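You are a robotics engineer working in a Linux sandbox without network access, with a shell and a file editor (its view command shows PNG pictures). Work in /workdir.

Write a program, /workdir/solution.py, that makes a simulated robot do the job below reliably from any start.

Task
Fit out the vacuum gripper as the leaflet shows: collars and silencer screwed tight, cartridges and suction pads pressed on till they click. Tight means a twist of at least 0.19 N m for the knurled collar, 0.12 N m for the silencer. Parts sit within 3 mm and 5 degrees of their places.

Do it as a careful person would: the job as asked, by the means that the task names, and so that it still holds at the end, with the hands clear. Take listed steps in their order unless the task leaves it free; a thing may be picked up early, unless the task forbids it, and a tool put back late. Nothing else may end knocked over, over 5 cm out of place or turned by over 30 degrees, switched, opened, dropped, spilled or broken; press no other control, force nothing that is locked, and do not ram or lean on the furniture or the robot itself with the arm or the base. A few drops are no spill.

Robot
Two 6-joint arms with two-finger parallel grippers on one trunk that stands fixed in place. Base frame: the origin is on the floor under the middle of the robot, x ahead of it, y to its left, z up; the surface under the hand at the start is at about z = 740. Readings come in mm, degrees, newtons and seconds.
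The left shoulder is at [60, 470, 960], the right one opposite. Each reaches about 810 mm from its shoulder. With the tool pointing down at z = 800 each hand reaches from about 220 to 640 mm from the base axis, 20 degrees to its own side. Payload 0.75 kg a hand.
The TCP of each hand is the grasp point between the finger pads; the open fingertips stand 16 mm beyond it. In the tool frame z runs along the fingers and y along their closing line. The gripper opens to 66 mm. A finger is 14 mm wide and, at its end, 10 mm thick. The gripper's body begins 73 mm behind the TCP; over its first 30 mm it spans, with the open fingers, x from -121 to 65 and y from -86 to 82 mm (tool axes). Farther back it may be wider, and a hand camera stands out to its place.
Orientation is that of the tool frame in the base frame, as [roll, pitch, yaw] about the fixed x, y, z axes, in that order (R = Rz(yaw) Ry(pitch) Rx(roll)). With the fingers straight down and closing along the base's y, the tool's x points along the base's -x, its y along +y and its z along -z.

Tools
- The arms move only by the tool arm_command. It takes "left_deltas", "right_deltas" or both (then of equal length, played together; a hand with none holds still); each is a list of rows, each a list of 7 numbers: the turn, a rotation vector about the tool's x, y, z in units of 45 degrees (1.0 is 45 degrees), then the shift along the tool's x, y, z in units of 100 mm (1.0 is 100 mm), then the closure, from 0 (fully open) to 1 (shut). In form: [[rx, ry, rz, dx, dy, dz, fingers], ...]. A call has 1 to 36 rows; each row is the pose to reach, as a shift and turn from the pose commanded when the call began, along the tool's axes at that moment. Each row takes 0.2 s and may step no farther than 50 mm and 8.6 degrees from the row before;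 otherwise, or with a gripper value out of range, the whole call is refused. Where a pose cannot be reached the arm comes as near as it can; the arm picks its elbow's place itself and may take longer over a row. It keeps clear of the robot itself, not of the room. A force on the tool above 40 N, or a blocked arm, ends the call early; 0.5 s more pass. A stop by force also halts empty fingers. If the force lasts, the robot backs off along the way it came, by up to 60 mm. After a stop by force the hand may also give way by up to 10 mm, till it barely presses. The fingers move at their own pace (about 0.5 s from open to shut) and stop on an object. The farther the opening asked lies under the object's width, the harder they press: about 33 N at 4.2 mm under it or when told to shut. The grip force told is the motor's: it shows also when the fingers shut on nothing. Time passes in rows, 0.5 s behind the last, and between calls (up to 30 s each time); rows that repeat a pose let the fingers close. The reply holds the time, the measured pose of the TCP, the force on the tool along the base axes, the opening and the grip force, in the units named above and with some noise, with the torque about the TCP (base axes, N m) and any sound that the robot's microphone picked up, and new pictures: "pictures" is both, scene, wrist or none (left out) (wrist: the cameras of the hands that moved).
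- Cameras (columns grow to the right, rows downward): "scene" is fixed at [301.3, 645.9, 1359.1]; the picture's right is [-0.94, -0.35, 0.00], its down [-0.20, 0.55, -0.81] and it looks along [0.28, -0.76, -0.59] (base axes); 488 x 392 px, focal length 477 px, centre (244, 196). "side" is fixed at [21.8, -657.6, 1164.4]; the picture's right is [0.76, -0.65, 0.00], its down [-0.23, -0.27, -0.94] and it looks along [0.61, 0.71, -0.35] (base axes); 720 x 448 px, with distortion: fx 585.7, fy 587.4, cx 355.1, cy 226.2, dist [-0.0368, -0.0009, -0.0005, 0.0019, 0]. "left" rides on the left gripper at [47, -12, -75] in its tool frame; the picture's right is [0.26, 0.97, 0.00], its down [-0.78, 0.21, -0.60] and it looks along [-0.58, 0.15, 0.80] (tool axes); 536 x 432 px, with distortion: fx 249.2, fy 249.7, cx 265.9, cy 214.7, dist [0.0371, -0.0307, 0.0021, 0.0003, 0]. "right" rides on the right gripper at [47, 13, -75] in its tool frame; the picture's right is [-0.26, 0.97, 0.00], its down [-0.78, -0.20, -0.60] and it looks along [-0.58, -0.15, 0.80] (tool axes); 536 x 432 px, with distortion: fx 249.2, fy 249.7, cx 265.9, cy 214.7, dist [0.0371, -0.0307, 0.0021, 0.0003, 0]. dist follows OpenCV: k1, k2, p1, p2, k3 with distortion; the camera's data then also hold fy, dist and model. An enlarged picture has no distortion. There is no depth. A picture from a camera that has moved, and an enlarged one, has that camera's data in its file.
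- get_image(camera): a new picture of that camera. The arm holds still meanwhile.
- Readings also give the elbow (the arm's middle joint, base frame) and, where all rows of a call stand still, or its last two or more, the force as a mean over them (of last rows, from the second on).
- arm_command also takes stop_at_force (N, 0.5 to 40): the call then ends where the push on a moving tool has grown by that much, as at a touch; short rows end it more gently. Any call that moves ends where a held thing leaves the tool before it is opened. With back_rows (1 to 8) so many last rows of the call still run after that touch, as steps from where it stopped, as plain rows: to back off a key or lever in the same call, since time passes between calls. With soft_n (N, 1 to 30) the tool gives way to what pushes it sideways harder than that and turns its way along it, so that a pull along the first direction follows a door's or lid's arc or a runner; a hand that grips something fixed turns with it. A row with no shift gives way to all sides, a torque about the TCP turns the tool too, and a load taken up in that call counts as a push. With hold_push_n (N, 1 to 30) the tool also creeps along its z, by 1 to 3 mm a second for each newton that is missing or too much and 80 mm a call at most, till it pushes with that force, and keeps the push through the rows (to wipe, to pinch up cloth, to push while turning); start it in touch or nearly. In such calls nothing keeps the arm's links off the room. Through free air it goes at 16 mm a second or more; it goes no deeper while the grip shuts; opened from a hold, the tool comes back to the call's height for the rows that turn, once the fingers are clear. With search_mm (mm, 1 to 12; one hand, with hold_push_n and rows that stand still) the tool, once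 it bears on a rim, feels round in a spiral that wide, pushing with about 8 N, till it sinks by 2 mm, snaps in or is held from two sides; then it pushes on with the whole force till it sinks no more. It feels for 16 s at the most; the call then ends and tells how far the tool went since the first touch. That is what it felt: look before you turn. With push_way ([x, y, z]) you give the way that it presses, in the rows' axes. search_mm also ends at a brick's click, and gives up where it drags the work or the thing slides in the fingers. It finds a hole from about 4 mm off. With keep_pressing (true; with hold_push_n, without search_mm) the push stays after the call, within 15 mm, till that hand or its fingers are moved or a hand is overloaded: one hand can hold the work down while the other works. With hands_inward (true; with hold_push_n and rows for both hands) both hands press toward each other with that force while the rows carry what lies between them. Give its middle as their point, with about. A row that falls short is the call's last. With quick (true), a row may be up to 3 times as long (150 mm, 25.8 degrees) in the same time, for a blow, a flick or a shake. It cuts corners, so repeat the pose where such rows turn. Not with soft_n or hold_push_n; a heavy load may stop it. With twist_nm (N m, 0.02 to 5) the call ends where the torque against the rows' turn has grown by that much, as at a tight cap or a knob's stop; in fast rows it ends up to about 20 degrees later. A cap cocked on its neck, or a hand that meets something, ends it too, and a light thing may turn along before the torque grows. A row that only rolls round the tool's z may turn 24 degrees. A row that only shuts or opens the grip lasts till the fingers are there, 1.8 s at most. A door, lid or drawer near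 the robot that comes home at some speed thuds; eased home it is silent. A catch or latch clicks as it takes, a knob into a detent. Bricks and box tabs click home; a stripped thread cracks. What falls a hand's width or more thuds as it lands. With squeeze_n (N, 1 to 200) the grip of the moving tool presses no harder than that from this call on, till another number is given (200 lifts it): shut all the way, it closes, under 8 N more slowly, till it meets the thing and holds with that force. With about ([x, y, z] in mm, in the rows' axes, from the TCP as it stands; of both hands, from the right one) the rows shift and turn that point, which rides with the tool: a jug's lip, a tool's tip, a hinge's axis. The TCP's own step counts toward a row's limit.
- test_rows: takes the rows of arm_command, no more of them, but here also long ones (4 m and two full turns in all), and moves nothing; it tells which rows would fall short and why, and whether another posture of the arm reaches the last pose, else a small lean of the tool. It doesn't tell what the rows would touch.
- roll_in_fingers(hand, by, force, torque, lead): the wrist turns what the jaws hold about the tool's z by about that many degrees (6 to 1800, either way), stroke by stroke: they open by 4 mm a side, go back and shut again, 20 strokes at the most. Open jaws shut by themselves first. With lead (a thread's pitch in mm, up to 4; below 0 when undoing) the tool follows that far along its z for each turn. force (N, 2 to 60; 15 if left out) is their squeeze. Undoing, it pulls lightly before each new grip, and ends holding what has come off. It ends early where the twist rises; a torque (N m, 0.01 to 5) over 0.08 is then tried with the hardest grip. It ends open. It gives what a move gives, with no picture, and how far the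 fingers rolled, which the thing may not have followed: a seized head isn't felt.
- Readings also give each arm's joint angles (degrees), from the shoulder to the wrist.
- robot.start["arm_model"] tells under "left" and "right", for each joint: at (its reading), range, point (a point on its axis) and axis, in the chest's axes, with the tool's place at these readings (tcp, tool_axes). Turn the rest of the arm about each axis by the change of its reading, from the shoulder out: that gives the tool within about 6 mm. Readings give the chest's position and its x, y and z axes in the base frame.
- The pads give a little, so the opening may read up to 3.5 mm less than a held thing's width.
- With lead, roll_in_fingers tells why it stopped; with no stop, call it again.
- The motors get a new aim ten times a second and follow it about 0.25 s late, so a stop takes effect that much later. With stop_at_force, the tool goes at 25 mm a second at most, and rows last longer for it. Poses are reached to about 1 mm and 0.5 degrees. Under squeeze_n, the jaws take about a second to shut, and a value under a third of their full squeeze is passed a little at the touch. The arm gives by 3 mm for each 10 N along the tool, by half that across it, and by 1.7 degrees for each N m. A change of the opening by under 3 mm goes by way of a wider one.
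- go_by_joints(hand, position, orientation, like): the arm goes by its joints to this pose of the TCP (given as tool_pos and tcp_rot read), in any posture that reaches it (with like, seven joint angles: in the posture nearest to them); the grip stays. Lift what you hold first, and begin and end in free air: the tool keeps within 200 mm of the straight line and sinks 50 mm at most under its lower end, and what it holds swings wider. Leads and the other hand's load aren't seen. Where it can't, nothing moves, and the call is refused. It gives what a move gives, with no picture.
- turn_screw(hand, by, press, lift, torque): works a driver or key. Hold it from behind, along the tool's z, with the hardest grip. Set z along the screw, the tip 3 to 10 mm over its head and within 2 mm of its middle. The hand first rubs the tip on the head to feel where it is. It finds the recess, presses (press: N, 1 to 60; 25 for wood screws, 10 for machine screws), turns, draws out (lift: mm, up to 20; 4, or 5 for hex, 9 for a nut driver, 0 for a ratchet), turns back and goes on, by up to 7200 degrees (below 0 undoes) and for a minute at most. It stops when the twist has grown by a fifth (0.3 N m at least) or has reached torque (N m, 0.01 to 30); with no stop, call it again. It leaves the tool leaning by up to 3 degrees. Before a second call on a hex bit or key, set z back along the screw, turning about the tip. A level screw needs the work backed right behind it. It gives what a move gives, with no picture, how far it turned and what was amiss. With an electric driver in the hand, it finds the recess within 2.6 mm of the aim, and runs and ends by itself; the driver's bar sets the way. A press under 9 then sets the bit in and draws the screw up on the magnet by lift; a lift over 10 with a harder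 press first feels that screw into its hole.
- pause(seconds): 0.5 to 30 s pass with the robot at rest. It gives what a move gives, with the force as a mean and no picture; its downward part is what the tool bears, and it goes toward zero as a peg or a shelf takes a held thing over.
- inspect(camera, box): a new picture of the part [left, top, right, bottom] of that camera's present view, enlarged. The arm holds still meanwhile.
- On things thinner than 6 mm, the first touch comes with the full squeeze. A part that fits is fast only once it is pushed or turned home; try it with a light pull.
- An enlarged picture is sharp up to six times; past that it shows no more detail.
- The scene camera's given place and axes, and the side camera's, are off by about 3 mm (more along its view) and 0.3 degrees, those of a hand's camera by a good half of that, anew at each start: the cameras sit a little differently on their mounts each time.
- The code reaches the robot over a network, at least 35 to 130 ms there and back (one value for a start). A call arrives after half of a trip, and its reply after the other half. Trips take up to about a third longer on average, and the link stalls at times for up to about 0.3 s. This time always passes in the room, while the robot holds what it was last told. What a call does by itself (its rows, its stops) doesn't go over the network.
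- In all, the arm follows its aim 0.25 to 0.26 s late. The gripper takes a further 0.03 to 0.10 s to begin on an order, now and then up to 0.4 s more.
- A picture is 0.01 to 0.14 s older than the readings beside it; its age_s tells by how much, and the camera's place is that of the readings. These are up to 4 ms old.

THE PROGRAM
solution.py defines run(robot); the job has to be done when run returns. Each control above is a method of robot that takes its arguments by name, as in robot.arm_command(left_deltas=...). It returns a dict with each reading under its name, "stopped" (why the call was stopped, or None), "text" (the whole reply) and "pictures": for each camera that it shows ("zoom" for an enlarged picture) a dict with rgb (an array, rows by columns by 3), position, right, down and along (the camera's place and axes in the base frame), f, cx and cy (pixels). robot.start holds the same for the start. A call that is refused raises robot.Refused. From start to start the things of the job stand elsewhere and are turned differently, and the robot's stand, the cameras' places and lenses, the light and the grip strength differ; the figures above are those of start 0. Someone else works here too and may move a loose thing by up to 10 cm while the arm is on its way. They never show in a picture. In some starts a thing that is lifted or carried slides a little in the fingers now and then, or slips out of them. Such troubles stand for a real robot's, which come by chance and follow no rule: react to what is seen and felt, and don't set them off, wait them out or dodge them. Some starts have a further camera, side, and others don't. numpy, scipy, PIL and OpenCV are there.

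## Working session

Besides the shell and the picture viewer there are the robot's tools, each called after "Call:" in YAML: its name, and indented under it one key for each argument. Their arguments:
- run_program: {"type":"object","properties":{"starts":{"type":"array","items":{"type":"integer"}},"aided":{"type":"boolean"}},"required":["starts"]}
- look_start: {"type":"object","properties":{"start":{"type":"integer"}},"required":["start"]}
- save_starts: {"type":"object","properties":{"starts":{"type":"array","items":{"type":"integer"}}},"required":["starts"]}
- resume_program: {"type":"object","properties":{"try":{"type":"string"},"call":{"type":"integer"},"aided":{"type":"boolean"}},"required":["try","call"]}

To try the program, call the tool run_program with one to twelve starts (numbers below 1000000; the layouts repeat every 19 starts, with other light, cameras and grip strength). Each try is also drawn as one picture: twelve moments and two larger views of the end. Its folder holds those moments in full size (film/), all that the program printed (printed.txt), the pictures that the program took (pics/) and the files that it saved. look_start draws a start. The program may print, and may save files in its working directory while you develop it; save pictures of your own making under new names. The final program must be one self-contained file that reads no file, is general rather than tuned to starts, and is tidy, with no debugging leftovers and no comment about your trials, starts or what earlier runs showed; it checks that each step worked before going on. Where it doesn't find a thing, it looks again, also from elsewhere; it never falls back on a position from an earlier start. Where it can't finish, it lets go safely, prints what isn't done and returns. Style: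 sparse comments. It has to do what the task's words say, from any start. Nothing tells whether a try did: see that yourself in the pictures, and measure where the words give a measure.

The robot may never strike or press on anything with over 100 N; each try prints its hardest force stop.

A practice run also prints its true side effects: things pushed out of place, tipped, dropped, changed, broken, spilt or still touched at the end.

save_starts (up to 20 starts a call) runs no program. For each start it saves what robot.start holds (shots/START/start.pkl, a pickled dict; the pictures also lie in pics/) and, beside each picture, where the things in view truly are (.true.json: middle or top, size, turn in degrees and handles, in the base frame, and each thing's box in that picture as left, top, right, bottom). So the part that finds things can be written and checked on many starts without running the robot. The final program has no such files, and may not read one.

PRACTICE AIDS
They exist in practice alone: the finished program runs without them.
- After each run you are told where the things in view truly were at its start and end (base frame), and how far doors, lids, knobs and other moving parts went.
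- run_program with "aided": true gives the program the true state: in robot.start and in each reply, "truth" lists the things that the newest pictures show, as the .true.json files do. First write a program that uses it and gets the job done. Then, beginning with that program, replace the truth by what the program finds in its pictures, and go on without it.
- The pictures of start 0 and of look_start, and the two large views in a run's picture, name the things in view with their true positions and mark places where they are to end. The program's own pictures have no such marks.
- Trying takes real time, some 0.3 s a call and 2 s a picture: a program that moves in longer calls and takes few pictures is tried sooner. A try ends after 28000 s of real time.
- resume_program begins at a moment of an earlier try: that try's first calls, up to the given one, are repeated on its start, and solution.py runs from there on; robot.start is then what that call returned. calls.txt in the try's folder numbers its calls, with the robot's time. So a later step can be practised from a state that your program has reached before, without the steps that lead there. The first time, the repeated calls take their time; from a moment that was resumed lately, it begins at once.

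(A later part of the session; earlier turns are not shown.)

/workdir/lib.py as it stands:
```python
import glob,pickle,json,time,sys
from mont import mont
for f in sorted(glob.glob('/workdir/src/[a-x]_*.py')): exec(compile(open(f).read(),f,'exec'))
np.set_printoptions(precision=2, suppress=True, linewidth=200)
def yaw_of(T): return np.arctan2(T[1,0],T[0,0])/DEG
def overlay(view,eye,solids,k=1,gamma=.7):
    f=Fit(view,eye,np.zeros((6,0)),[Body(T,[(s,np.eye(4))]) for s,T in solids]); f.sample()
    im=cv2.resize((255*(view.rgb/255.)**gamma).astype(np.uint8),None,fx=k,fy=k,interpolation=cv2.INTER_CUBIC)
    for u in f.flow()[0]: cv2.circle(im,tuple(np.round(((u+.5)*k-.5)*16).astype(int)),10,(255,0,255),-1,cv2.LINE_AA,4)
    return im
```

```bash
cd /workdir && ls && wc -l src/*.py dev.py e0.py lib.py && cat src/a_head.py src/b_shape.py src/c_model.py
```

```text
__pycache__
base0.py
build.sh
calib_shapes.py
dev.py
e0.py
e1.py
e2.py
hp.pkl
kin0.py
lib.py
mont.py
par.pkl
par2.pkl
pics
runs
shots
solution.py
src
start0
t1.py
t10.py
t11.py
t12.py
t13.py
t14.py
t15.py
t16.py
t17.py
t18.py
t19.py
t2.py
t3.py
t4.py
t5.py
t6.py
t7.py
t8.py
t9.py
tools.py
v
   52 src/a_head.py
   82 src/b_shape.py
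   98 src/c_model.py
  220 src/d_see.py
   48 src/e_hunt.py
  175 src/f_arm.py
   79 src/g_bench.py
   37 dev.py
   26 e0.py
   10 lib.py
  827 total
"""Fits out the vacuum gripper: silencer, cartridges, sleeves, collars, suction pads."""
import cv2
import numpy as np
from scipy.spatial.transform import Rotation

cv2.setNumThreads(1)
UP = np.array([0.0, 0.0, 1.0])
DEG = np.pi / 180


def rot(v):
    return cv2.Rodrigues(np.asarray(v, float))[0]


def rotvec(R):
    return Rotation.from_matrix(R).as_rotvec()


def frame(R=None, p=(0, 0, 0)):
    T = np.eye(4)
    if R is not None:
        T[:3, :3] = R
    T[:3, 3] = p
    return T


def inv(T):
    return frame(T[:3, :3].T, -T[:3, :3].T @ T[:3, 3])


def apply(T, P):
    return np.asarray(P, float) @ T[:3, :3].T + T[:3, 3]


def nudge(T, d):
    """Shift by d[:3] and turn by d[3:] about the frame's own origin, in outer axes."""
    return frame(rot(d[3:]) @ T[:3, :3], T[:3, 3] + d[:3])


def gap(A, B):
    """The nudge that takes B to A."""
    return np.r_[A[:3, 3] - B[:3, 3], rotvec(A[:3, :3] @ B[:3, :3].T)]


def flat(x, y, yaw=0.0, z=0.0):
    return frame(rot(UP * yaw), (x, y, z))


def unit(v):
    return v / np.maximum(np.linalg.norm(v, axis=-1, keepdims=True), 1e-9)


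# ---------------------------------------------------------------- shapes

class Shape:
    """Boxes and turned solids, with points along the edges that a camera can see."""

    def __init__(self):
        self.edges = np.zeros((0, 7))
        self.boxes = np.zeros((0, 6))
        self.cones = np.zeros((0, 7))
        self.tints = []

    def mark(self, P, tangent, weight):
        rows = np.c_[P, np.broadcast_to(tangent, P.shape), np.full(len(P), weight)]
        self.edges = np.vstack([self.edges, rows])

    def line(self, a, b, n, weight):
        a, b = np.array(a, float), np.array(b, float)
        self.mark(a + ((np.arange(n) + 0.5) / n)[:, None] * (b - a), unit(b - a), weight)

    def box(self, lo, hi, counts, weight):
        self.boxes = np.vstack([self.boxes, np.r_[lo, hi]])
        for k, n in enumerate(counts):
            i, j = (k + 1) % 3, (k + 2) % 3
            for u in (lo[i], hi[i]):
                for v in (lo[j], hi[j]):
                    a, b = np.array(lo, float), np.array(hi, float)
                    a[i] = b[i] = u
                    a[j] = b[j] = v
                    if n:
                        self.line(a, b, n, weight)
        return self

    def circle(self, r, z, n, weight=1.0, at=(0, 0)):
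        a = (np.arange(n) + 0.5) * 2 * np.pi / n
        c, s = np.cos(a), np.sin(a)
        self.mark(np.c_[at[0] + r * c, at[1] + r * s, np.full(n, z)], np.c_[-s, c, 0 * a], weight)
        return self

    def cone(self, r0, z0, r1, z1, n, at=(0, 0)):
        self.cones = np.vstack([self.cones, [at[0], at[1], r0, z0, r1, z1, n]])
        return self

    def tint(self, hue, point):
        self.tints.append((hue, point))
        return self

    def outline(self, eye):
        """Edge points, tangents and weights, with the silhouettes seen from eye."""
        cones = np.repeat(self.cones, self.cones[:, 6].astype(int), axis=0)
        if not len(cones):
            return self.edges
        x, y, r0, z0, r1, z1, _ = cones.T
        u = np.concatenate([(np.arange(n) + 0.5) / max(n, 1) for n in self.cones[:, 6].astype(int)])
        r, z, slope = r0 + u * (r1 - r0), z0 + u * (z1 - z0), (r1 - r0) / (z1 - z0)
        cos = (r + slope * (eye[2] - z)) / np.hypot(eye[0] - x, eye[1] - y)
        rows = [self.edges]
        for side in (-1, 1):
            a = np.arctan2(eye[1] - y, eye[0] - x) + side * np.arccos(np.clip(cos, -1, 1))
            c, s = np.cos(a), np.sin(a)
            rows.append(np.c_[x + r * c, y + r * s, z, unit(np.c_[slope * c, slope * s, 1 + 0 * c]),
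                              abs(cos) < 0.85])
        return np.vstack(rows)

    def hides(self, P, eye, skin=0.25):
        """Which of the points P lie behind this shape, seen from eye."""
        d = eye - P
        d = np.where(abs(d) < 1e-6, 1e-6, d)
        hidden = np.zeros(len(P), bool)
        for b in self.boxes:
            t0, t1 = (b[:3] + skin - P) / d, (b[3:] - skin - P) / d
            hidden |= np.maximum(np.minimum(t0, t1).max(1), 0) < np.minimum(np.maximum(t0, t1).min(1), 1)
        if len(self.cones):
            x, y, r0, z0, r1, z1, _ = self.cones.T
            t0, t1 = (z0 + skin - P[:, 2:]) / d[:, 2:], (z1 - skin - P[:, 2:]) / d[:, 2:]
            lo, hi = np.maximum(np.minimum(t0, t1), 0), np.minimum(np.maximum(t0, t1), 1)
            ex, ey, dx, dy = P[:, :1] - x, P[:, 1:2] - y, d[:, :1], d[:, 1:2]
            t = np.clip(-(ex * dx + ey * dy) / (dx * dx + dy * dy), lo, hi)
            r = r0 + (r1 - r0) * (P[:, 2:] + t * d[:, 2:] - z0) / (z1 - z0) - skin
            hidden |= ((lo < hi) & ((ex + t * dx) ** 2 + (ey + t * dy) ** 2 < r * r)).any(1)
        return hidden


# ---------------------------------------------------------------- the things of the job (mm)

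TABLE = 740.0
TOP = 64.0
POSTS = [(x, y) for y in (88, -88) for x in (50, -50)]
RED, ORANGE, BRASS, YELLOW, BLUE = 1, 19, 43, 52, 219
HERE = np.eye(4)


def frame_shape():
    s = Shape().box((-22, -74, TOP - 22), (22, 74, TOP - 0.5), (0, 30, 0), 0.7)
    s.box((-49.3, -59.6, 0), (49.3, 59.6, 8), (18, 20, 0), 0.5).cone(24, 8, 24, 42, 0)
    s.box((-67.8, 73.5, TOP - 18), (67.8, 102.8, TOP), (26, 6, 4), 0.7)
    s.box((-67.8, -102.8, TOP - 18), (67.8, -73.5, TOP), (26, 6, 4), 0.7)
    for at in POSTS:
        s.cone(4.9, TOP, 4.9, TOP + 35.5, 12, at).circle(4.9, TOP, 14, 0.7, at)
        s.cone(4.0, TOP + 41, 1.9, TOP + 48.2, 4, at).circle(1.9, TOP + 48.2, 10, 0.7, at)
    for hue, y, bore in ((RED, 44, 9.1), (YELLOW, -44, 6.5)):
        s.circle(13.3, TOP + 0.2, 36, 1.5, (0, y)).circle(bore, TOP + 0.2, 24, 1.0, (0, y))
        for x in (-11, 11):
            s.tint(hue, (x, y, TOP)).tint(hue, (0, y + x, TOP))
    return s.circle(5.1, TOP - 0.7, 16)


def ring_shape(r, h, hue):
    s = Shape().cone(r, 0, r, h, int(h / 3)).tint(hue, (0, 0, h / 2))
    return s.circle(r - 0.4, 0, 26).circle(r - 0.4, h, 26).circle(5, h, 16, 0.6)


def pad_shape(lip, ridge):
    s = Shape().cone(8, 0, 8, 11, 4).circle(8, 0, 20).cone(ridge - 5, 11, ridge - 5, 35, 0)
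    for z in (16.4, 24.8):
        s.cone(ridge, z - 1, ridge, z + 1, 0).circle(ridge, z, 36)
    return s.cone(lip, 35, lip, 36, 0).circle(lip, 36, 44)


def cartridge_shape(h, stub, hue):
    s = Shape().cone(stub, 0, stub, 16, 4).cone(10.3, 16, 10.3, h - 1.5, 8).tint(hue, (0, 0, h - 8))
    return s.circle(10.3, 16, 26).circle(8.6, h, 26, 0.6).circle(3.8, h, 14)


def silencer_shape():
    s = Shape().cone(4.9, 0, 4.9, 8, 3).cone(9, 8, 9, 14, 0).cone(10, 14, 10, 50.5, 12)
    return s.circle(7.6, 52, 26, 0.6).circle(10, 14, 26, 0.5)


def leaflet_shape():
    s = Shape()
    s.line((0, -210, 2), (0, 210, 2), 50, 1.0)
    for y in (-210, 210):
        s.line((0, y, 2), (150, y, 262), 25, 1.0)
    return s


SHAPES = {
    "frame": frame_shape(),
    "leaflet": leaflet_shape(),
    "sleeve board": Shape().box((-114.5, -64.5, 0), (114.5, 64.5, 14.2), (40, 24, 3), 0.6),
    "pad board": Shape().box((-114.4, -74.5, 0), (51, 74.5, 14), (30, 26, 3), 0.6)
    .box((51, -74.5, 0), (114.4, 74.5, 26), (12, 26, 4), 0.6),
    "sleeve": ring_shape(9.5, 22, BLUE),
    "collar": ring_shape(12.5, 12, BRASS),
    "large pad": pad_shape(21, 19.2),
    "small pad": pad_shape(15, 13.7).tint(ORANGE, (0, 0, 30)),
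    "ejector": cartridge_shape(42, 7.5, RED),
    "filter": cartridge_shape(36, 6, YELLOW),
    "silencer": silencer_shape(),
}
STOCK = {
    "sleeve board": [("collar" if x < 0 else "sleeve", x, y, 14) for x in (-84, -28, 28, 84) for y in (-30, 30)],
    "pad board": [("large pad", -78, -36, 14), ("large pad", -4, 36, 14), ("small pad", -78, 36, 14),
                  ("small pad", -4, -36, 14), ("ejector", 80, 48, 10), ("silencer", 80, 0, 18),
                  ("filter", 80, -48, 10)],
}

# Edges of one finger, in tool axes from the middle of the opening; the tips pinch at PINCH.
TIP_NEAR, TIP_FAR, TIP_SLOT = (8.28, 0.28, 17.72), (-1.51, -0.12, 16.32), (1.87, 1.97, -0.94)
FINGER_EDGES = [(TIP_FAR, TIP_NEAR, 6), (TIP_FAR, (-17.98, 4.44, -30), 22), (TIP_NEAR, (17.04, 5.49, -30), 14),
                (TIP_NEAR, (17.7, 22.37, -30), 20), (TIP_SLOT, (7.86, 4.69, -30), 12),
                (TIP_SLOT, (-8.04, 4.64, -30), 12)]
FINGER_SECTIONS = [(17.7, -1.8, 8.5, 0, 2), (-36, -20.5, 19.5, 4.5, 25), (-46, -30, 28, 5, 26), (-58, -30, 28, 6, 26)]
PINCH = np.array([3.0, 0.0, 16.5])


def finger_shape(opening):
    s = Shape()
    for side in (-1, 1):
        for a, b, n in FINGER_EDGES:
            s.line(*((np.array([a, b]) + [0, opening / 2, 0]) * [1, side, 1]), n, 1.0)
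    return s


def finger_pieces(opening):
    """The corners of the convex pieces of both fingers."""
    return [np.array([(x, side * (opening / 2 + y), z) for z, *xy in piece for x in xy[:2] for y in xy[2:]])
            for side in (-1, 1) for piece in (FINGER_SECTIONS[:2], FINGER_SECTIONS[1:])]
```

```bash
cd /workdir && cat src/d_see.py src/e_hunt.py
```

```text
# ---------------------------------------------------------------- seeing

class View:
    """One picture with its lens."""

    def __init__(self, pic):
        self.rgb = pic["rgb"]
        self.focal = np.array([pic["f"], pic.get("fy", pic["f"])])
        self.centre = np.array([pic["cx"], pic["cy"]]) - 0.5
        self.dist = pic.get("dist", [0] * 5)
        u, _, vt = np.linalg.svd(np.array([pic["right"], pic["down"], pic["along"]], float).T)
        self.pose = frame(u @ vt, pic["position"])
        self.size = np.array(self.rgb.shape[1::-1])
        self.tone = cv2.GaussianBlur(np.sqrt(self.rgb.astype(np.float32) + 12), (0, 0), 0.7)
        self.maps, self.hues = None, {}

    def pixels(self, Q):
        x, y = (Q[:, :2] / np.maximum(Q[:, 2:], 1.0)).T
        k1, k2, p1, p2, k3 = self.dist
        r2 = np.minimum(x * x + y * y, 2.5)
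        g = 1 + r2 * (k1 + r2 * (k2 + r2 * k3))
        return self.focal * np.c_[x * g + 2 * p1 * x * y + p2 * (r2 + 2 * x * x),
                                  y * g + p1 * (r2 + 2 * y * y) + 2 * p2 * x * y] + self.centre

    def tint_map(self, hue):
        """A half-size map of where the picture has this hue."""
        if hue not in self.hues:
            h, s, v = cv2.split(cv2.cvtColor(self.rgb.astype(np.float32) / 255, cv2.COLOR_RGB2HSV))
            like = np.exp(-0.5 * (((h - hue + 180) % 360 - 180) / 9) ** 2) * np.clip((s - 0.25) / 0.2, 0, 1)
            like = cv2.dilate(cv2.blur(like * (v > 0.12), (2, 2)), np.ones((5, 5), np.uint8))
            self.hues[hue] = np.pad(like[::2, ::2], 1)
        return self.hues[hue]

    def tinted(self, hue, Q):
        at = (self.pixels(Q) / 2 + 1).astype(np.float32)[None]
        return cv2.remap(self.tint_map(hue), at, None, cv2.INTER_LINEAR)[0]

    def crossings(self, uv, normal, reach):
        """Offsets and strengths of the edges met along each normal."""
        steps = np.arange(-reach - 1, reach + 2)[None, :, None] * normal[:, None]
        along = np.c_[-normal[:, 1], normal[:, 0]]
        strip = sum(cv2.remap(self.tone, ((uv + o * along)[:, None] + steps).astype(np.float32), None,
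                              cv2.INTER_LINEAR, borderMode=cv2.BORDER_REPLICATE) for o in (-1.2, 0, 1.2))
        g = np.linalg.norm(strip[:, 2:] - strip[:, :-2], axis=2) / 3
        a, b, c = g[:, :-2], g[:, 1:-1], g[:, 2:]
        peak = (b > a) & (b >= c)
        offset = np.arange(1 - reach, reach) + peak * 0.5 * (a - c) / np.minimum(a - 2 * b + c, -1e-6)
        strength = peak * b * b / (b * b + 0.6)
        keep = np.argsort(-strength, axis=1)[:, :6]
        return np.take_along_axis(offset, keep, 1), np.take_along_axis(strength, keep, 1)

    def edge_maps(self):
        """Half-size maps of edge strength for six directions, less their clutter."""
        if self.maps is None:
            gx, gy = (cv2.Sobel(self.tone, cv2.CV_32F, *o, scale=0.25) for o in ((1, 0), (0, 1)))
            xx, yy, xy = (gx * gx).sum(2), (gy * gy).sum(2), (gx * gy).sum(2)
            size, angle = np.hypot(xx - yy, 2 * xy), np.arctan2(2 * xy, xx - yy)
            maps = []
            for k in range(6):
                m = size / (size + 1.2) * np.maximum(np.cos(angle - k * np.pi / 3), 0) ** 2
                m = cv2.dilate(m.astype(np.float32), np.ones((3, 3), np.uint8))[::2, ::2]
                maps.append(np.pad(cv2.GaussianBlur(m, (0, 0), 1.0) - cv2.GaussianBlur(m, (0, 0), 6), 1))
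            self.maps = np.array(maps)
        return self.maps


class Body:
    """Shapes that move together. free holds, as columns, the nudges it may be off by (one sigma)."""

    def __init__(self, pose, items, free=None):
        self.pose, self.items = pose, items
        self.free = np.zeros((6, 0)) if free is None else free


def on_table(shift, turn=0.0):
    return np.diag([shift, shift, 0, 0, 0, turn * DEG])[:, [0, 1, 5]]


def behind_fingers(Q, fingers, margin):
    """Which points (camera axes) the convex pieces of the fingers cover."""
    xy = Q[:, :2] / np.maximum(Q[:, 2:], 1.0)
    covered = np.zeros(len(Q), bool)
    for V in fingers:
        H = cv2.convexHull((V[:, :2] / V[:, 2:]).astype(np.float32))[:, 0].astype(float)
        side = unit(np.roll(H, -1, 0) - H)
        out = np.c_[side[:, 1], -side[:, 0]]
        covered |= (xy @ out.T - (H * out).sum(1) < margin).all(1)
    return covered


class Fit:
    """Lays the edges of some bodies onto a picture, by moving the camera and the bodies."""

    def __init__(self, view, eye, free, bodies, screens=(), fingers=(), margin=0.02):
        self.view, self.eye0, self.bodies = view, eye, bodies
        self.frees = [free] + [b.free for b in bodies]
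        self.cuts = np.cumsum([0] + [f.shape[1] for f in self.frees])
        self.screens, self.fingers, self.margin = list(screens), fingers, margin
        self.put(np.zeros(self.cuts[-1]))
        self.score, self.spread = 0.0, np.eye(self.cuts[-1])
        self.hits = self.weights = np.zeros(0)
        self.owner = np.zeros((0, 2), int)

    def put(self, x):
        self.x = x
        moves = [f @ x[a:b] for f, a, b in zip(self.frees, self.cuts, self.cuts[1:])]
        self.eye = nudge(self.eye0, moves[0])
        self.poses = [nudge(b.pose, m) for b, m in zip(self.bodies, moves[1:])]

    def sample(self):
        """Picks the edge points that are in plain view."""
        view, eye, to_eye = self.view, self.eye[:3, 3], inv(self.eye)
        solids, rows = list(self.screens), [np.zeros((0, 9))]
        for i, (body, pose) in enumerate(zip(self.bodies, self.poses)):
            for j, (shape, place) in enumerate(body.items):
                solids.append((shape, pose @ place))
                e = shape.outline(apply(inv(pose @ place), eye))
                e = e[e[:, 6] > 0]
                rows.append(np.c_[apply(place, e[:, :3]), e[:, 3:6] @ place[:3, :3].T, e[:, 6],
                                  np.full(len(e), i), np.full(len(e), j)])
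        self.take(np.vstack(rows))
        P = self.placed()[0]
        Q = apply(to_eye, P)
        uv = view.pixels(Q)
        seen = (Q[:, 2] > 20) & (uv > 4).all(1) & (uv < view.size - 5).all(1)
        seen &= ~behind_fingers(Q, self.fingers, self.margin)
        for shape, pose in solids:
            k, back = np.flatnonzero(seen), inv(pose)
            seen[k] = ~shape.hides(apply(back, P[k]), apply(back, eye))
        self.take(self.rows[seen])
        return len(self.rows) >= 12

    def take(self, rows):
        self.rows, self.weights, self.owner = rows, rows[:, 6], rows[:, 7:].astype(int)
        self.hits = np.zeros(len(rows))

    def placed(self):
        T = np.array(self.poses)[self.owner[:, 0]]
        arm, tangent = (np.einsum("nij,nj->ni", T[:, :3, :3], self.rows[:, k:k + 3]) for k in (0, 3))
        return arm + T[:, :3, 3], tangent, arm

    def flow(self):
        """Pixels of the points, their normals, and how they move with each unknown."""
        P, tangent, arm = self.placed()
        to_eye = inv(self.eye)
        Q = apply(to_eye, P)
        uv = self.view.pixels(Q)
        G = np.stack([(self.view.pixels(Q + 0.01 * a) - uv) / 0.01 for a in self.eye[:3, :3]], 2)
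        t = unit(np.einsum("nij,nj->ni", G, tangent))
        J = np.zeros((len(P), 2, len(self.x)))
        for i, (free, a, b) in enumerate(zip(self.frees, self.cuts, self.cuts[1:])):
            if b > a:
                k = self.owner[:, 0] == i - 1 if i else slice(None)
                lever = arm[k] if i else P - self.eye[:3, 3]
                J[k, :, a:b] = (1 if i else -1) * np.concatenate([G[k], np.cross(lever[:, None], G[k])], 2) @ free
        return uv, np.c_[t[:, 1], -t[:, 0]], J

    def settle(self, widths):
        uv, normal, J = self.flow()
        offsets, strengths = self.view.crossings(uv, normal, int(2.2 * widths[0]) + 2)
        J = np.einsum("ni,nij->nj", normal, J)
        step = np.zeros(len(self.x))
        for width in widths:
            miss = offsets - (J @ step)[:, None]
            w = strengths * np.exp(-0.5 * (miss / width) ** 2)
            self.hits = w.max(1)
            w *= (self.weights / (w.sum(1) + 0.25) / max(width, 1.5) ** 2)[:, None]
            H = J.T @ (J * w.sum(1)[:, None]) + np.eye(len(step))
            step = np.linalg.solve(H, J.T @ (w * offsets).sum(1) - self.x)
        self.spread = np.linalg.inv(H)
        self.put(self.x + step)
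        self.score = float(self.hits @ self.weights / self.weights.sum())

    def guesses(self, count):
        """The best places on a grid along the directions in which the picture is least sure."""
        uv, normal, J = (a[::1 + len(self.rows) // 350] for a in self.flow())
        _, size, ways = np.linalg.svd(J.reshape(-1, J.shape[2]) / np.sqrt(len(J)), full_matrices=False)
        steps = np.ceil(2.8 * size[:4] / 3.5).astype(int)
        while np.prod(2 * steps + 1) > 7000:
            steps = np.floor(steps * 0.9).astype(int)
        grid = np.stack(np.meshgrid(*[np.arange(-n, n + 1) * 2.8 / max(n, 1) for n in steps]), -1)
        grid = grid.reshape(-1, len(steps))
        grid = grid[(grid ** 2).sum(1) < 11] @ ways[:len(steps)]
        maps = self.view.edge_maps()
        at = (uv / 2 + 1.5).astype(np.float32) + np.tensordot(grid.astype(np.float32) / 2, J.astype(np.float32), (1, 2))
        col, row = (np.clip(at[..., k], 0, maps.shape[2 - k] - 1).astype(np.int32) for k in (0, 1))
        way = np.round(np.arctan2(normal[:, 1], normal[:, 0]) * 6 / np.pi).astype(int) % 6
        worth = maps[way, row, col].mean(1) - 0.002 * (grid ** 2).sum(1)
        found = []
        for _ in range(count):
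            k = worth.argmax()
            if np.isfinite(worth[k]):
                found.append(self.x + grid[k])
            worth[np.linalg.norm((grid - grid[k]) @ ways.T * size, axis=1) < 8] = -np.inf
        return found

    def run(self, tries=3):
        if not self.sample():
            return self
        results = []
        for x in [self.x] + (self.guesses(tries) if tries else []):
            self.put(x)
            self.settle((5, 4, 3, 2.5, 2))
            self.settle((2.5, 2, 1.5, 1.2))
            results.append((self.score - 0.002 * self.x @ self.x, len(results), self.x))
        self.put(max(results)[2])
        self.score = 0.0
        if self.sample():
            self.settle((2.5, 2, 1.5, 1.2))
            self.settle((1.2, 1.0, 1.0))
        return self

    def support(self, body, item=None):
        """The share of a body's, or of one item's, edges that the picture bears out, and their number."""
        k = self.owner[:, 0] == body
        if item is not None:
            k &= self.owner[:, 1] == item
        return float(self.hits[k] @ self.weights[k] / max(self.weights[k].sum(), 1e-6)), int(k.sum())


def hunt(view, items, centre, span, yaws, count, step=4.0):
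    """The likeliest poses on the table of a body, within span of centre."""
    to_eye, eye = inv(view.pose), view.pose[:3, 3]
    (fx, fy), (cx, cy) = view.focal, view.centre
    lens = np.array([[fx / 2, 0, cx / 2 + 1], [0, fy / 2, cy / 2 + 1], [0, 0, 1]]) @ to_eye[:3]
    size = tuple(int(2 * s / step) + 1 for s in span)
    corner = np.array([-span[0], -span[1], 0])

    def swept(image, point):
        H = lens @ np.c_[[step, 0, 0, 0], [0, step, 0, 0], np.r_[point + corner, 1]]
        return cv2.warpPerspective(image, H, size, flags=cv2.WARP_INVERSE_MAP | cv2.INTER_LINEAR)

    worth = np.zeros((len(yaws), size[1], size[0]), np.float32)
    for total, yaw in zip(worth, yaws):
        pose = flat(centre[0], centre[1], yaw, TABLE)
        placed = [(shape, pose @ place) for shape, place in items]
        edges = [(T, s.outline(apply(inv(T), eye))) for s, T in placed]
        E = np.vstack([np.c_[apply(T, e[:, :3]), e[:, 3:6] @ T[:3, :3].T][e[:, 6] > 0] for T, e in edges])
        for shape, T in placed:
            E = E[~shape.hides(apply(inv(T), E[:, :3]), apply(inv(T), eye))]
        E = E[::1 + len(E) // 130]
        way = view.pixels(apply(to_eye, E[:, :3] + E[:, 3:])) - view.pixels(apply(to_eye, E[:, :3]))
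        for point, k in zip(E[:, :3], np.round(np.arctan2(-way[:, 0], way[:, 1]) * 6 / np.pi).astype(int) % 6):
            total += swept(view.edge_maps()[k], point) / len(E)
        tints = [(hue, apply(T, point)) for shape, T in placed for hue, point in shape.tints]
        for hue, point in tints:
            total += swept(view.tint_map(hue), point) * 0.2 / max(len(tints), 4)
    found = []
    for _ in range(count):
        k, row, col = np.unravel_index(worth.argmax(), worth.shape)
        found.append(flat(centre[0] - span[0] + col * step, centre[1] - span[1] + row * step, yaws[k], TABLE))
        near = np.cos(np.asarray(yaws) - yaws[k]) > np.cos(20 * DEG)
        worth[near, max(row - 4, 0):row + 5, max(col - 4, 0):col + 5] = -1
    return found


def find(view, items, centre, span, yaws):
    """The pose of a body in a fixed camera's picture, and how well the picture bears it out."""
    best = (0.0, None)
    for pose in hunt(view, items, centre, span, yaws, 4):
        fit = Fit(view, view.pose, np.zeros((6, 0)), [Body(pose, items, on_table(5, 3))]).run(0)
        tints = [view.tinted(hue, apply(inv(view.pose) @ fit.poses[0] @ place, [point]))[0]
                 for shape, place in items for hue, point in shape.tints]
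        score = fit.score + 0.3 * (np.mean(tints) - 0.8 if tints else 0)
        best = max(best, (score, fit.poses[0]), key=lambda pair: pair[0])
    return best
```

```bash
cd /workdir && cat src/f_arm.py src/g_bench.py dev.py e0.py lib.py build.sh
```

```text
# ---------------------------------------------------------------- arms

PLAY = np.array([0.19, 0.95, 0.43, 0.14, 0.25, 0.19]) * DEG
SAG = np.array([0, -1.25, -0.35, 0, -0.25, 0]) * DEG
LOCAL = np.array([1.2, 1.2, 1.2, 0.4 * DEG, 0.4 * DEG, 0.4 * DEG])
SPAN = 66.0


class Trouble(Exception):
    pass


def cross_matrix(v):
    return np.array([[0, -v[2], v[1]], [v[2], 0, -v[0]], [-v[1], v[0], 0]])


def lean(heading, tilt):
    """Fingers down, their tips tilted away along heading, the camera on the near side."""
    return rot(UP * heading) @ rot([0, np.pi - tilt, 0])


def raised(T, height):
    return frame(T[:3, :3], T[:3, 3] + UP * height)


def between(A, B, mm, degrees):
    d = gap(B, A)
    n = int(max(np.linalg.norm(d[:3]) / mm, np.linalg.norm(d[3:]) / (degrees * DEG))) + 1
    return [nudge(A, d * (k + 1) / n) for k in range(n)]


class Chain:
    """The arm as its motors reckon it."""

    def __init__(self, model, chest):
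        self.joints = [k for k, (lo, hi) in enumerate(model["range"]) if hi > lo]
        self.at, self.range = (np.radians(model[k])[self.joints] for k in ("at", "range"))
        self.points = apply(chest, model["point"])[self.joints]
        self.axes = unit(np.array(model["axis"])[self.joints] @ chest[:3, :3].T)
        self.tool = chest @ frame(Rotation.from_matrix(np.transpose(model["tool_axes"])).as_matrix(), model["tcp"])

    def forward(self, q):
        """The tool's pose, its Jacobian and a point on each axis."""
        R, t, axes, points = np.eye(3), np.zeros(3), np.zeros((6, 3)), np.zeros((6, 3))
        for k in range(6):
            axes[k], points[k] = R @ self.axes[k], R @ self.points[k] + t
            R = R @ rot(self.axes[k] * (q[k] - self.at[k]))
            t = points[k] - R @ self.points[k]
        T = frame(R, t) @ self.tool
        return T, np.vstack([np.cross(axes, T[:3, 3] - points).T, axes.T]), points


class Arm:
    """Moves one hand to true poses: takes up the play in its joints and learns how its readings err."""

    def __init__(self, robot, hand):
        start = robot.start
        self.robot, self.hand = robot, hand
        self.chain = Chain(start["arm_model"][hand], frame(np.transpose(start["chest axes"]), start["chest position"]))
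        self.shoulder = self.chain.points[1]
        self.slack, self.closure, self.q = np.zeros(6), 0.0, None
        self.error = np.zeros(15)
        self.doubt = np.diag(np.r_[np.array([1.5, 1.5, 1.5, 2.5, 2.5, 2.5]) * DEG, 7, 7, 4, LOCAL] ** 2)
        self.read(start)
        told = frame(Rotation.from_euler("xyz", start[hand + "_tcp_rot"], degrees=True).as_matrix(),
                     start[hand + "_tool_pos"])
        self.mount = inv(told) @ View(start["pictures"][hand]).pose
        self.held = self.hold = None

    def read(self, reply):
        q = np.radians(reply[self.hand + "_joint angles"])[self.chain.joints]
        if self.q is not None:
            self.forget(abs(q - self.q))
        self.q, self.reply = q, reply
        self.opening = reply[self.hand + "_opening"]
        self.force = np.array(reply[self.hand + "_wrist_force"])

    def forget(self, travel):
        kept = np.exp(-np.linalg.norm(travel * [3, 3, 3, 2, 2, 1]) - 0.02 * (travel.max() > 0.2 * DEG))
        fade = np.r_[np.ones(9), np.full(6, kept)]
        self.error *= fade
        self.doubt = self.doubt * np.outer(fade, fade) + np.diag(
            np.r_[travel * 0.01 * DEG * [1, 1, 1, 2, 2, 2], 0, 0, 0, (1 - kept ** 2) * LOCAL ** 2])

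    def true(self, q):
        T, J, _ = self.chain.forward(q + self.error[:6])
        return nudge(T, self.error[9:] + np.r_[self.error[6:9], 0, 0, 0]), J

    @property
    def pose(self):
        return self.true(self.q)[0]

    def eye_doubt(self):
        """The camera's pose, how it hangs on the errors, and its covariance."""
        T, J = self.true(self.q)
        eye, shift = T @ self.mount, np.eye(6)
        shift[:3, 3:] = -cross_matrix(eye[:3, 3] - T[:3, 3])
        H = shift @ np.c_[J, np.eye(6)[:, :3], np.eye(6)]
        return eye, H, H @ self.doubt @ H.T

    def learn(self, seen, spread):
        """Takes in where a picture has put the camera."""
        for k in range(3):
            eye, H, S = self.eye_doubt()
            K = self.doubt @ H.T @ np.linalg.inv(S)
            self.error += K @ gap(seen, eye)
        self.doubt -= K @ (S - np.linalg.inv(np.linalg.inv(spread) + np.linalg.inv(S))) @ K.T

    def solve(self, T, q):
        for _ in range(25):
            at, J = self.true(q)
            miss = gap(T, at)
            if np.linalg.norm(miss * [1, 1, 1, 200, 200, 200]) < 0.02:
                return q
            step = np.linalg.lstsq(J, miss, rcond=None)[0]
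            q = np.clip(q + step * min(1, 0.25 / abs(step).max()), *self.chain.range.T)
        raise Trouble("the %s hand cannot reach there" % self.hand)

    def call(self, control, **given):
        reply = getattr(self.robot, control)(**given)
        self.read(reply)
        return reply

    def drive(self, path, rest=1, **options):
        """Plays joint angles as rows, each joint led by its play. Returns the reply."""
        reached, aims, slacks = self.q.copy(), [self.q + SAG + self.slack], []
        for q in path:
            moves = abs(q - reached) > 0.025 * DEG
            slack = np.where(moves, PLAY * np.sign(q - reached), slacks[-1] if slacks else self.slack)
            reached = np.where(moves, q, reached)
            aims.append(reached + SAG + slack)
            slacks.append(slack)
        self.slack = slacks[-1]
        return self.play(aims, rest, **options)

    def play(self, aims, rest=1, **options):
        poses = [self.chain.forward(q)[0] for q in aims]
        poses = poses[:1] + [T for A, B in zip(poses, poses[1:]) for T in between(A, B, 48, 8.4)]
        poses += poses[-1:] * rest
        for k in range(0, len(poses) - 1, 36):
            steps = [inv(poses[k]) @ T for T in poses[k + 1:k + 37]]
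            rows = [[*map(float, np.r_[rotvec(T[:3, :3]) / (45 * DEG), T[:3, 3] / 100]), self.closure] for T in steps]
            reply = self.call("arm_command", **{self.hand + "_deltas": rows}, **options)
            if reply["stopped"]:
                break
        return reply

    def follow(self, poses, rest=1, **options):
        path = [self.q]
        for T in poses:
            path.append(self.solve(T, path[-1]))
        return self.drive(path[1:], rest, **options)

    def line(self, T, mm=25.0, rest=1, **options):
        return self.follow(between(self.pose, T, mm, 7), rest, **options)

    def settle(self, T, within=0.5, tries=4):
        """Corrects the hand's place till the fingertips read within so many mm of it."""
        for _ in range(tries):
            d = gap(T @ frame(None, PINCH), self.pose @ frame(None, PINCH))
            if np.linalg.norm(d * [1, 1, 0.6, 50, 50, 20]) < within:
                break
            self.line(T, 15.0)

    def stay(self, rows=1, **options):
        return self.call("arm_command", **{self.hand + "_deltas": [[0.0] * 6 + [self.closure]] * rows}, **options)

    def fingers(self, opening, **options):
        self.closure = float(np.clip(1 - opening / SPAN, 0, 1))
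        return self.stay(**options)

    def picture(self):
        return View(self.stay(pictures="wrist")["pictures"][self.hand])


# ---------------------------------------------------------------- the bench

class Thing:
    """Something on the bench. Its place is given on its base, or in the room if it has none."""

    def __init__(self, kind, place, base=None):
        self.kind, self.place, self.base = kind, place, base
        self.doubt = np.array([4.0, 1.5])

    @property
    def pose(self):
        return self.base.pose @ self.place if self.base else self.place

    @property
    def shape(self):
        return SHAPES[self.kind]


class Bench:
    """What stands where, kept up to date from the pictures."""

    def __init__(self, robot):
        self.robot, self.things = robot, []
        self.frame = None

    def survey(self):
        view = View(self.robot.get_image(camera="scene")["pictures"]["scene"])
        for kind in ("frame", "sleeve board", "pad board", "leaflet"):
            base = Thing(kind, HERE)
            stock = [Thing(part, flat(x, y, 0, z), base) for part, x, y, z in STOCK.get(kind, [])]
            items = [(t.shape, t.place) for t in [base] + stock]
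            if kind == "leaflet":
                score, base.place = find(view, items, (700, 0), (150, 300), np.arange(-40, 41, 2) * DEG)
            else:
                score, base.place = find(view, items, (480, 0), (240, 480), np.arange(0, 360, 6) * DEG)
            self.things += [base] + stock
        self.frame = self.things[0]
        self.frame.doubt = np.zeros(2)

    def calibrate(self, arm):
        """Finds how the camera sits on the hand, from the fingers in its picture."""
        view = arm.picture()
        free = np.diag([2.2] * 3 + [0.2 * DEG] * 3)
        fit = Fit(view, arm.mount, free, [Body(HERE, [(finger_shape(arm.opening), HERE)])]).run(4)
        if fit.score > 0.55:
            arm.mount = fit.eye
        return fit

    def look(self, arm, view=None):
        """Corrects the hand's pose, and those of the loose things, from the hand's picture."""
        view = view or arm.picture()
        eye, _, S = arm.eye_doubt()
        roots = [t for t in self.things if t.base is None and t.kind != "leaflet"]
        members = [[root] + [t for t in self.things if t.base is root] for root in roots]
        bodies = [Body(root.place, [(t.shape, HERE if t is root else t.place) for t in group],
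                       on_table(*root.doubt) if root.doubt.any() else None) for root, group in zip(roots, members)]
        free = np.linalg.cholesky(S)
        fingers = [apply(inv(arm.mount), V) for V in finger_pieces(arm.opening)]
        screens = [(arm.held.shape, arm.pose @ arm.hold)] if arm.held else []
        fit = Fit(view, eye, free, bodies, screens, fingers).run()
        fit.members = members
        if fit.score > 0.42:
            arm.learn(fit.eye, 4 * free @ fit.spread[:6, :6] @ free.T)
            for k, root in enumerate(roots):
                if root.doubt.any() and fit.support(k)[1] > 30:
                    root.place, root.doubt = fit.poses[k], np.array([1.0, 0.4])
        return fit

    def look_at_grip(self, arm, view, loose=1.0):
        """Finds how the held part sits between the fingers."""
        pivot = frame(None, PINCH)
        free = np.diag(np.array([1.5, 0.4, 1.5, 1.5 * DEG, 4 * DEG, 0]) * loose)[:, :5]
        fingers = [apply(inv(arm.mount), V) for V in finger_pieces(arm.opening)]
        body = Body(pivot, [(arm.held.shape, inv(pivot) @ arm.hold)], free)
        fit = Fit(view, arm.mount, np.zeros((6, 0)), [body], fingers=fingers, margin=0.008).run()
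        fit.hold = fit.poses[0] @ body.items[0][1]
        return fit


import pickle, time
np.set_printoptions(precision=2, suppress=True, linewidth=220)
LOG = []


class Spy:
    def __init__(self, robot, n=0):
        self.r, self.n, self.start, self.Refused, self.truth = robot, n, robot.start, robot.Refused, None

    def __getattr__(self, name):
        f = getattr(self.r, name)

        def call(**k):
            r = f(**k)
            self.n += 1
            if r.get("truth"):
                self.truth = r["truth"]
            LOG.append((self.n, name, k, {a: b for a, b in r.items() if a not in ("pictures", "truth")}))
            return r
        return call


def draw(fit, name):
    im = cv2.resize((255 * (fit.view.rgb / 255.) ** .75).astype(np.uint8), None, fx=1.5, fy=1.5, interpolation=cv2.INTER_CUBIC)
    for f in (fit, getattr(fit, "also", None)):
        if f is not None and len(f.hits):
            for u, h in zip(f.flow()[0], f.hits):
                cv2.circle(im, tuple(np.round(((u + .5) * 1.5 - .5) * 16).astype(int)), 12, (0, 255, 0) if h > .4 else (255, 0, 255), -1, cv2.LINE_AA, 4)
    cv2.imwrite(name + ".jpg", im[..., ::-1], [cv2.IMWRITE_JPEG_QUALITY, 90])


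def say(arm, tag):
    r = arm.reply
    text = r["text"]
    extra = [l for l in text.split("\n") if not l.startswith(("left_", "right_", "chest", "t:")) and l.strip()]
    print("#%d" % arm.robot.n, tag, "t", r["t"], "tip", apply(arm.pose, PINCH) - [0, 0, TABLE], "F", arm.force, "T", r[arm.hand + "_ft_torque"],
          "o", arm.opening, r[arm.hand + "_finger_force"], "|", " ".join(extra)[:400], flush=True)
SEEN=[]
def look(bench,arm,tag):
    before=arm.pose; view=arm.picture(); before=arm.pose; fit=bench.look(arm,view); d=gap(arm.pose,before)
    SEEN.append((arm.hand,arm.q.copy(),arm.slack.copy(),arm.pose,fit.score,arm.robot.n))
    s=''
    if arm.held:
        g=fit.also=bench.look_at_grip(arm,view); e=gap(g.hold,arm.hold); s='grip %.2f n%d %s %s'%(g.score,len(g.hits),e[:3],e[3:]/DEG)
    print('#%d look'%arm.robot.n,tag,'%.2f'%fit.score,len(fit.hits),d[:3],d[3:]/DEG,s,flush=True); draw(fit,'f%03d_%s'%(arm.robot.n,tag)); return fit
def pinch_pose(p,R): return frame(R,p)@frame(None,-PINCH)
def heading(arm,p): d=p-arm.shoulder; return np.arctan2(d[1],d[0])
def setup(robot):
    robot=Spy(robot); bench=Bench(robot); arms={h:Arm(robot,h) for h in('left','right')}
    for h,a in arms.items():
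        a.line(frame(lean(0,0),(300,np.sign(a.shoulder[1])*470,1050)),35)
    bench.survey()
    for a in arms.values():
        m=a.mount; f=bench.calibrate(a); print('mount %.2f'%f.score,gap(a.mount,m)[:3],a.mount[:3,3])
    return robot,bench,arms
def run(robot):
    import sys,traceback
    out=sys.stdout; sys.stdout=open('out.txt','w')
    try: main(robot)
    except Exception: traceback.print_exc(file=sys.stdout); print(traceback.format_exc()[-300:],file=out)
    finally:
        pickle.dump((robot.start.get('arm_model'),LOG,SEEN,EXTRA),open('log.pkl','wb')); sys.stdout.flush(); sys.stdout=out
EXTRA=[]
import glob,pickle,json,time,sys
from mont import mont
for f in sorted(glob.glob('/workdir/src/[a-x]_*.py')): exec(compile(open(f).read(),f,'exec'))
np.set_printoptions(precision=2, suppress=True, linewidth=200)
def yaw_of(T): return np.arctan2(T[1,0],T[0,0])/DEG
def overlay(view,eye,solids,k=1,gamma=.7):
    f=Fit(view,eye,np.zeros((6,0)),[Body(T,[(s,np.eye(4))]) for s,T in solids]); f.sample()
    im=cv2.resize((255*(view.rgb/255.)**gamma).astype(np.uint8),None,fx=k,fy=k,interpolation=cv2.INTER_CUBIC)
    for u in f.flow()[0]: cv2.circle(im,tuple(np.round(((u+.5)*k-.5)*16).astype(int)),10,(255,0,255),-1,cv2.LINE_AA,4)
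    return im
#!/bin/bash
# usage: build.sh [extra files]
cd /workdir; cat src/[a-x]_*.py "$@" > solution.py; python3 -m py_compile solution.py && wc -l solution.py
```

```bash
cd /workdir && cat e1.py e2.py mont.py; ls runs shots/0 shots/0/pics v | head -120; cat start0/pics/000_scene.true.json 2>/dev/null | head -c 3000
```

```text
SEEN=[]
def look(bench,arm,tag):
    before=arm.pose; view=arm.picture(); fit=bench.look(arm,view); d=gap(arm.pose,before)
    SEEN.append((arm.hand,arm.q.copy(),arm.slack.copy(),arm.pose,fit.score,arm.robot.n))
    s=''
    if arm.held:
        g=fit.also=bench.look_at_grip(arm,view); e=gap(g.hold,arm.hold); s='grip %.2f n%d %s %s'%(g.score,len(g.hits),e[:3],e[3:]/DEG)
    print('#%d look'%arm.robot.n,tag,'%.2f'%fit.score,len(fit.hits),d[:3],d[3:]/DEG,s,flush=True); draw(fit,'f%03d_%s'%(arm.robot.n,tag)); return fit
def pinch_pose(p,R): return frame(R,p)@frame(None,-PINCH)
def heading(arm,p): d=p-arm.shoulder; return np.arctan2(d[1],d[0])
def setup(robot):
    robot=Spy(robot); bench=Bench(robot); arms={h:Arm(robot,h) for h in('left','right')}
    for h,a in arms.items():
        a.line(frame(lean(0,0),(300,np.sign(a.shoulder[1])*470,1050)),35)
    bench.survey()
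    for a in arms.values():
        m=a.mount; f=bench.calibrate(a); print('mount %.2f'%f.score,gap(a.mount,m)[:3],a.mount[:3,3])
    return robot,bench,arms
def run(robot):
    robot,bench,arms=setup(robot)
    try:
        F=bench.frame.pose
        for h,a in arms.items():
            sg=np.sign(a.shoulder[1]); board=[t for t in bench.things if t.kind==('sleeve board' if h=='left' else 'pad board')][0]
            for i,(p,tl) in enumerate([(apply(F,[-20,sg*90,190]),20),(apply(F,[-50,sg*88,140]),10),(apply(board.pose,[-60,0,90]),5),(apply(board.pose,[60,0,90]),35),(apply(F,[50,sg*88,140]),25),(apply(F,[0,0,140]),30)]):
                T=pinch_pose(p,lean(heading(a,p),tl*DEG))
                a.line(raised(T,30)); a.line(T,15); print(' after line',gap(a.pose,T)[:3]); look(bench,a,h+str(i))
                for k in range(3):
                    a.line(T,15); print(' corr',gap(a.pose,T)[:3],(a.q-a.solve(T,a.q))/DEG)
                look(bench,a,h+str(i)+'b')
                a.line(raised(T,50))
            # touch the table in front of the frame
            p=apply(F,[-100,sg*30,20]); T=pinch_pose(p,lean(heading(a,p)+sg*0*DEG,12*DEG)); a.line(raised(T,130)); a.fingers(20); a.line(raised(T,30)); look(bench,a,h+'t'); a.line(T); look(bench,a,h+'t'); a.settle(T)
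            z0=a.pose
            q=a.q.copy()
            for k in range(1,22):
                qn=a.solve(raised(z0,-2.0*k),q); sl=PLAY*np.sign(qn-q)
                a.play([q+SAG+a.slack,qn+SAG+sl],0); a.slack=sl; q=qn; say(a,'down %d'%(2*k)); print('     lag',(q-a.q)/DEG)
                if k in(9,12,16,21): look(bench,a,h+'c%d'%k)
                if a.reply['stopped'] or np.linalg.norm(a.force)>30: break
            a.play([q+SAG+a.slack,a.solve(raised(T,30),q)+SAG]); a.line(raised(T,150)); a.fingers(66)
            a.line(frame(lean(0,0),(300,sg*470,1050)),35)
    finally:
        pickle.dump((robot.start['arm_model'],LOG,SEEN),open('log.pkl','wb'))
_run=run
def run(robot):
    try: _run(robot)
    finally: print('\n'*60)
def main(robot):
    robot=Spy(robot); rng=np.random.default_rng(1)
    a=Arm(robot,'right'); b=Arm(robot,'left'); b.line(frame(lean(0,0),(300,470,1050)),35)
    p=np.array([480,-70,930.]); T=pinch_pose(p,lean(heading(a,p),12*DEG)); a.line(raised(T,60)); a.line(T,10)
    aim=a.q+SAG+a.slack; q0=aim.copy()
    def go(path,tag,rest=1):
        nonlocal aim
        r=a.play([aim]+path,rest); aim=path[-1]; EXTRA.append((tag,aim.copy(),a.q.copy(),np.r_[r.get('right_mean force',a.force),r['right_ft_torque']],r['t']))
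    # each joint by itself, through its band
    for j,st in enumerate([.1,.4,.2,.1,.12,.1]):
        for d in [1]*6+[-1]*12+[1]*6:
            go([aim+np.eye(6)[j]*d*st*DEG],('sweep',j,d),1)
    for style in('step','ramp','ease'):
        for k in range(24):
            d=np.where(aim-q0>1*DEG,-1,np.where(aim-q0<-1*DEG,1,rng.choice([-1,1],6)))
            D=d*(2*PLAY+rng.uniform(0.1,0.6,6)*DEG)
            us={'step':[1],'ramp':[.25,.5,.75,1],'ease':[.3,.6,.8,.92,.97,1]}[style]
            go([aim+D*u for u in us],(style,d))
            if k%6==0: go([aim],('wait',d),4)
import sys, numpy as np
from PIL import Image, ImageDraw
def mont(files, out, cols=3, scale=1.0, gain=1.0, label=True):
    ims=[Image.open(f).convert('RGB') if isinstance(f,str) else Image.fromarray(f) for f in files]
    ims=[im.resize((int(im.width*scale),int(im.height*scale)),Image.LANCZOS) for im in ims]
    w=max(i.width for i in ims); h=max(i.height for i in ims)
    rows=(len(ims)+cols-1)//cols
    M=Image.new('RGB',(w*cols,h*rows))
    for k,im in enumerate(ims):
        if gain!=1.0:
            im=Image.fromarray(np.clip(np.asarray(im)*gain,0,255).astype(np.uint8))
        if label:
            d=ImageDraw.Draw(im); d.text((3,3),files[k].split('/')[-1] if isinstance(files[k],str) else str(k),fill=(255,255,0))
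        M.paste(im,((k%cols)*w,(k//cols)*h))
    M.save(out)
if __name__=='__main__':
    out=sys.argv[1]; cols=int(sys.argv[2]); scale=float(sys.argv[3]); gain=float(sys.argv[4])
    mont(sys.argv[5:],out,cols,scale,gain)
runs:
002_start0
003_start0
004_start0
004_start5
005_start5
005_start7
006_start5
006_start7
007_start5
007_start7

shots/0:
pics
start.pkl

shots/0/pics:
000_left.json
000_left.png
000_left.true.json
000_right.json
000_right.png
000_right.true.json
000_scene.json
000_scene.png
000_scene.true.json
000_side.json
000_side.png
000_side.true.json

v:
a.png
b.png
```

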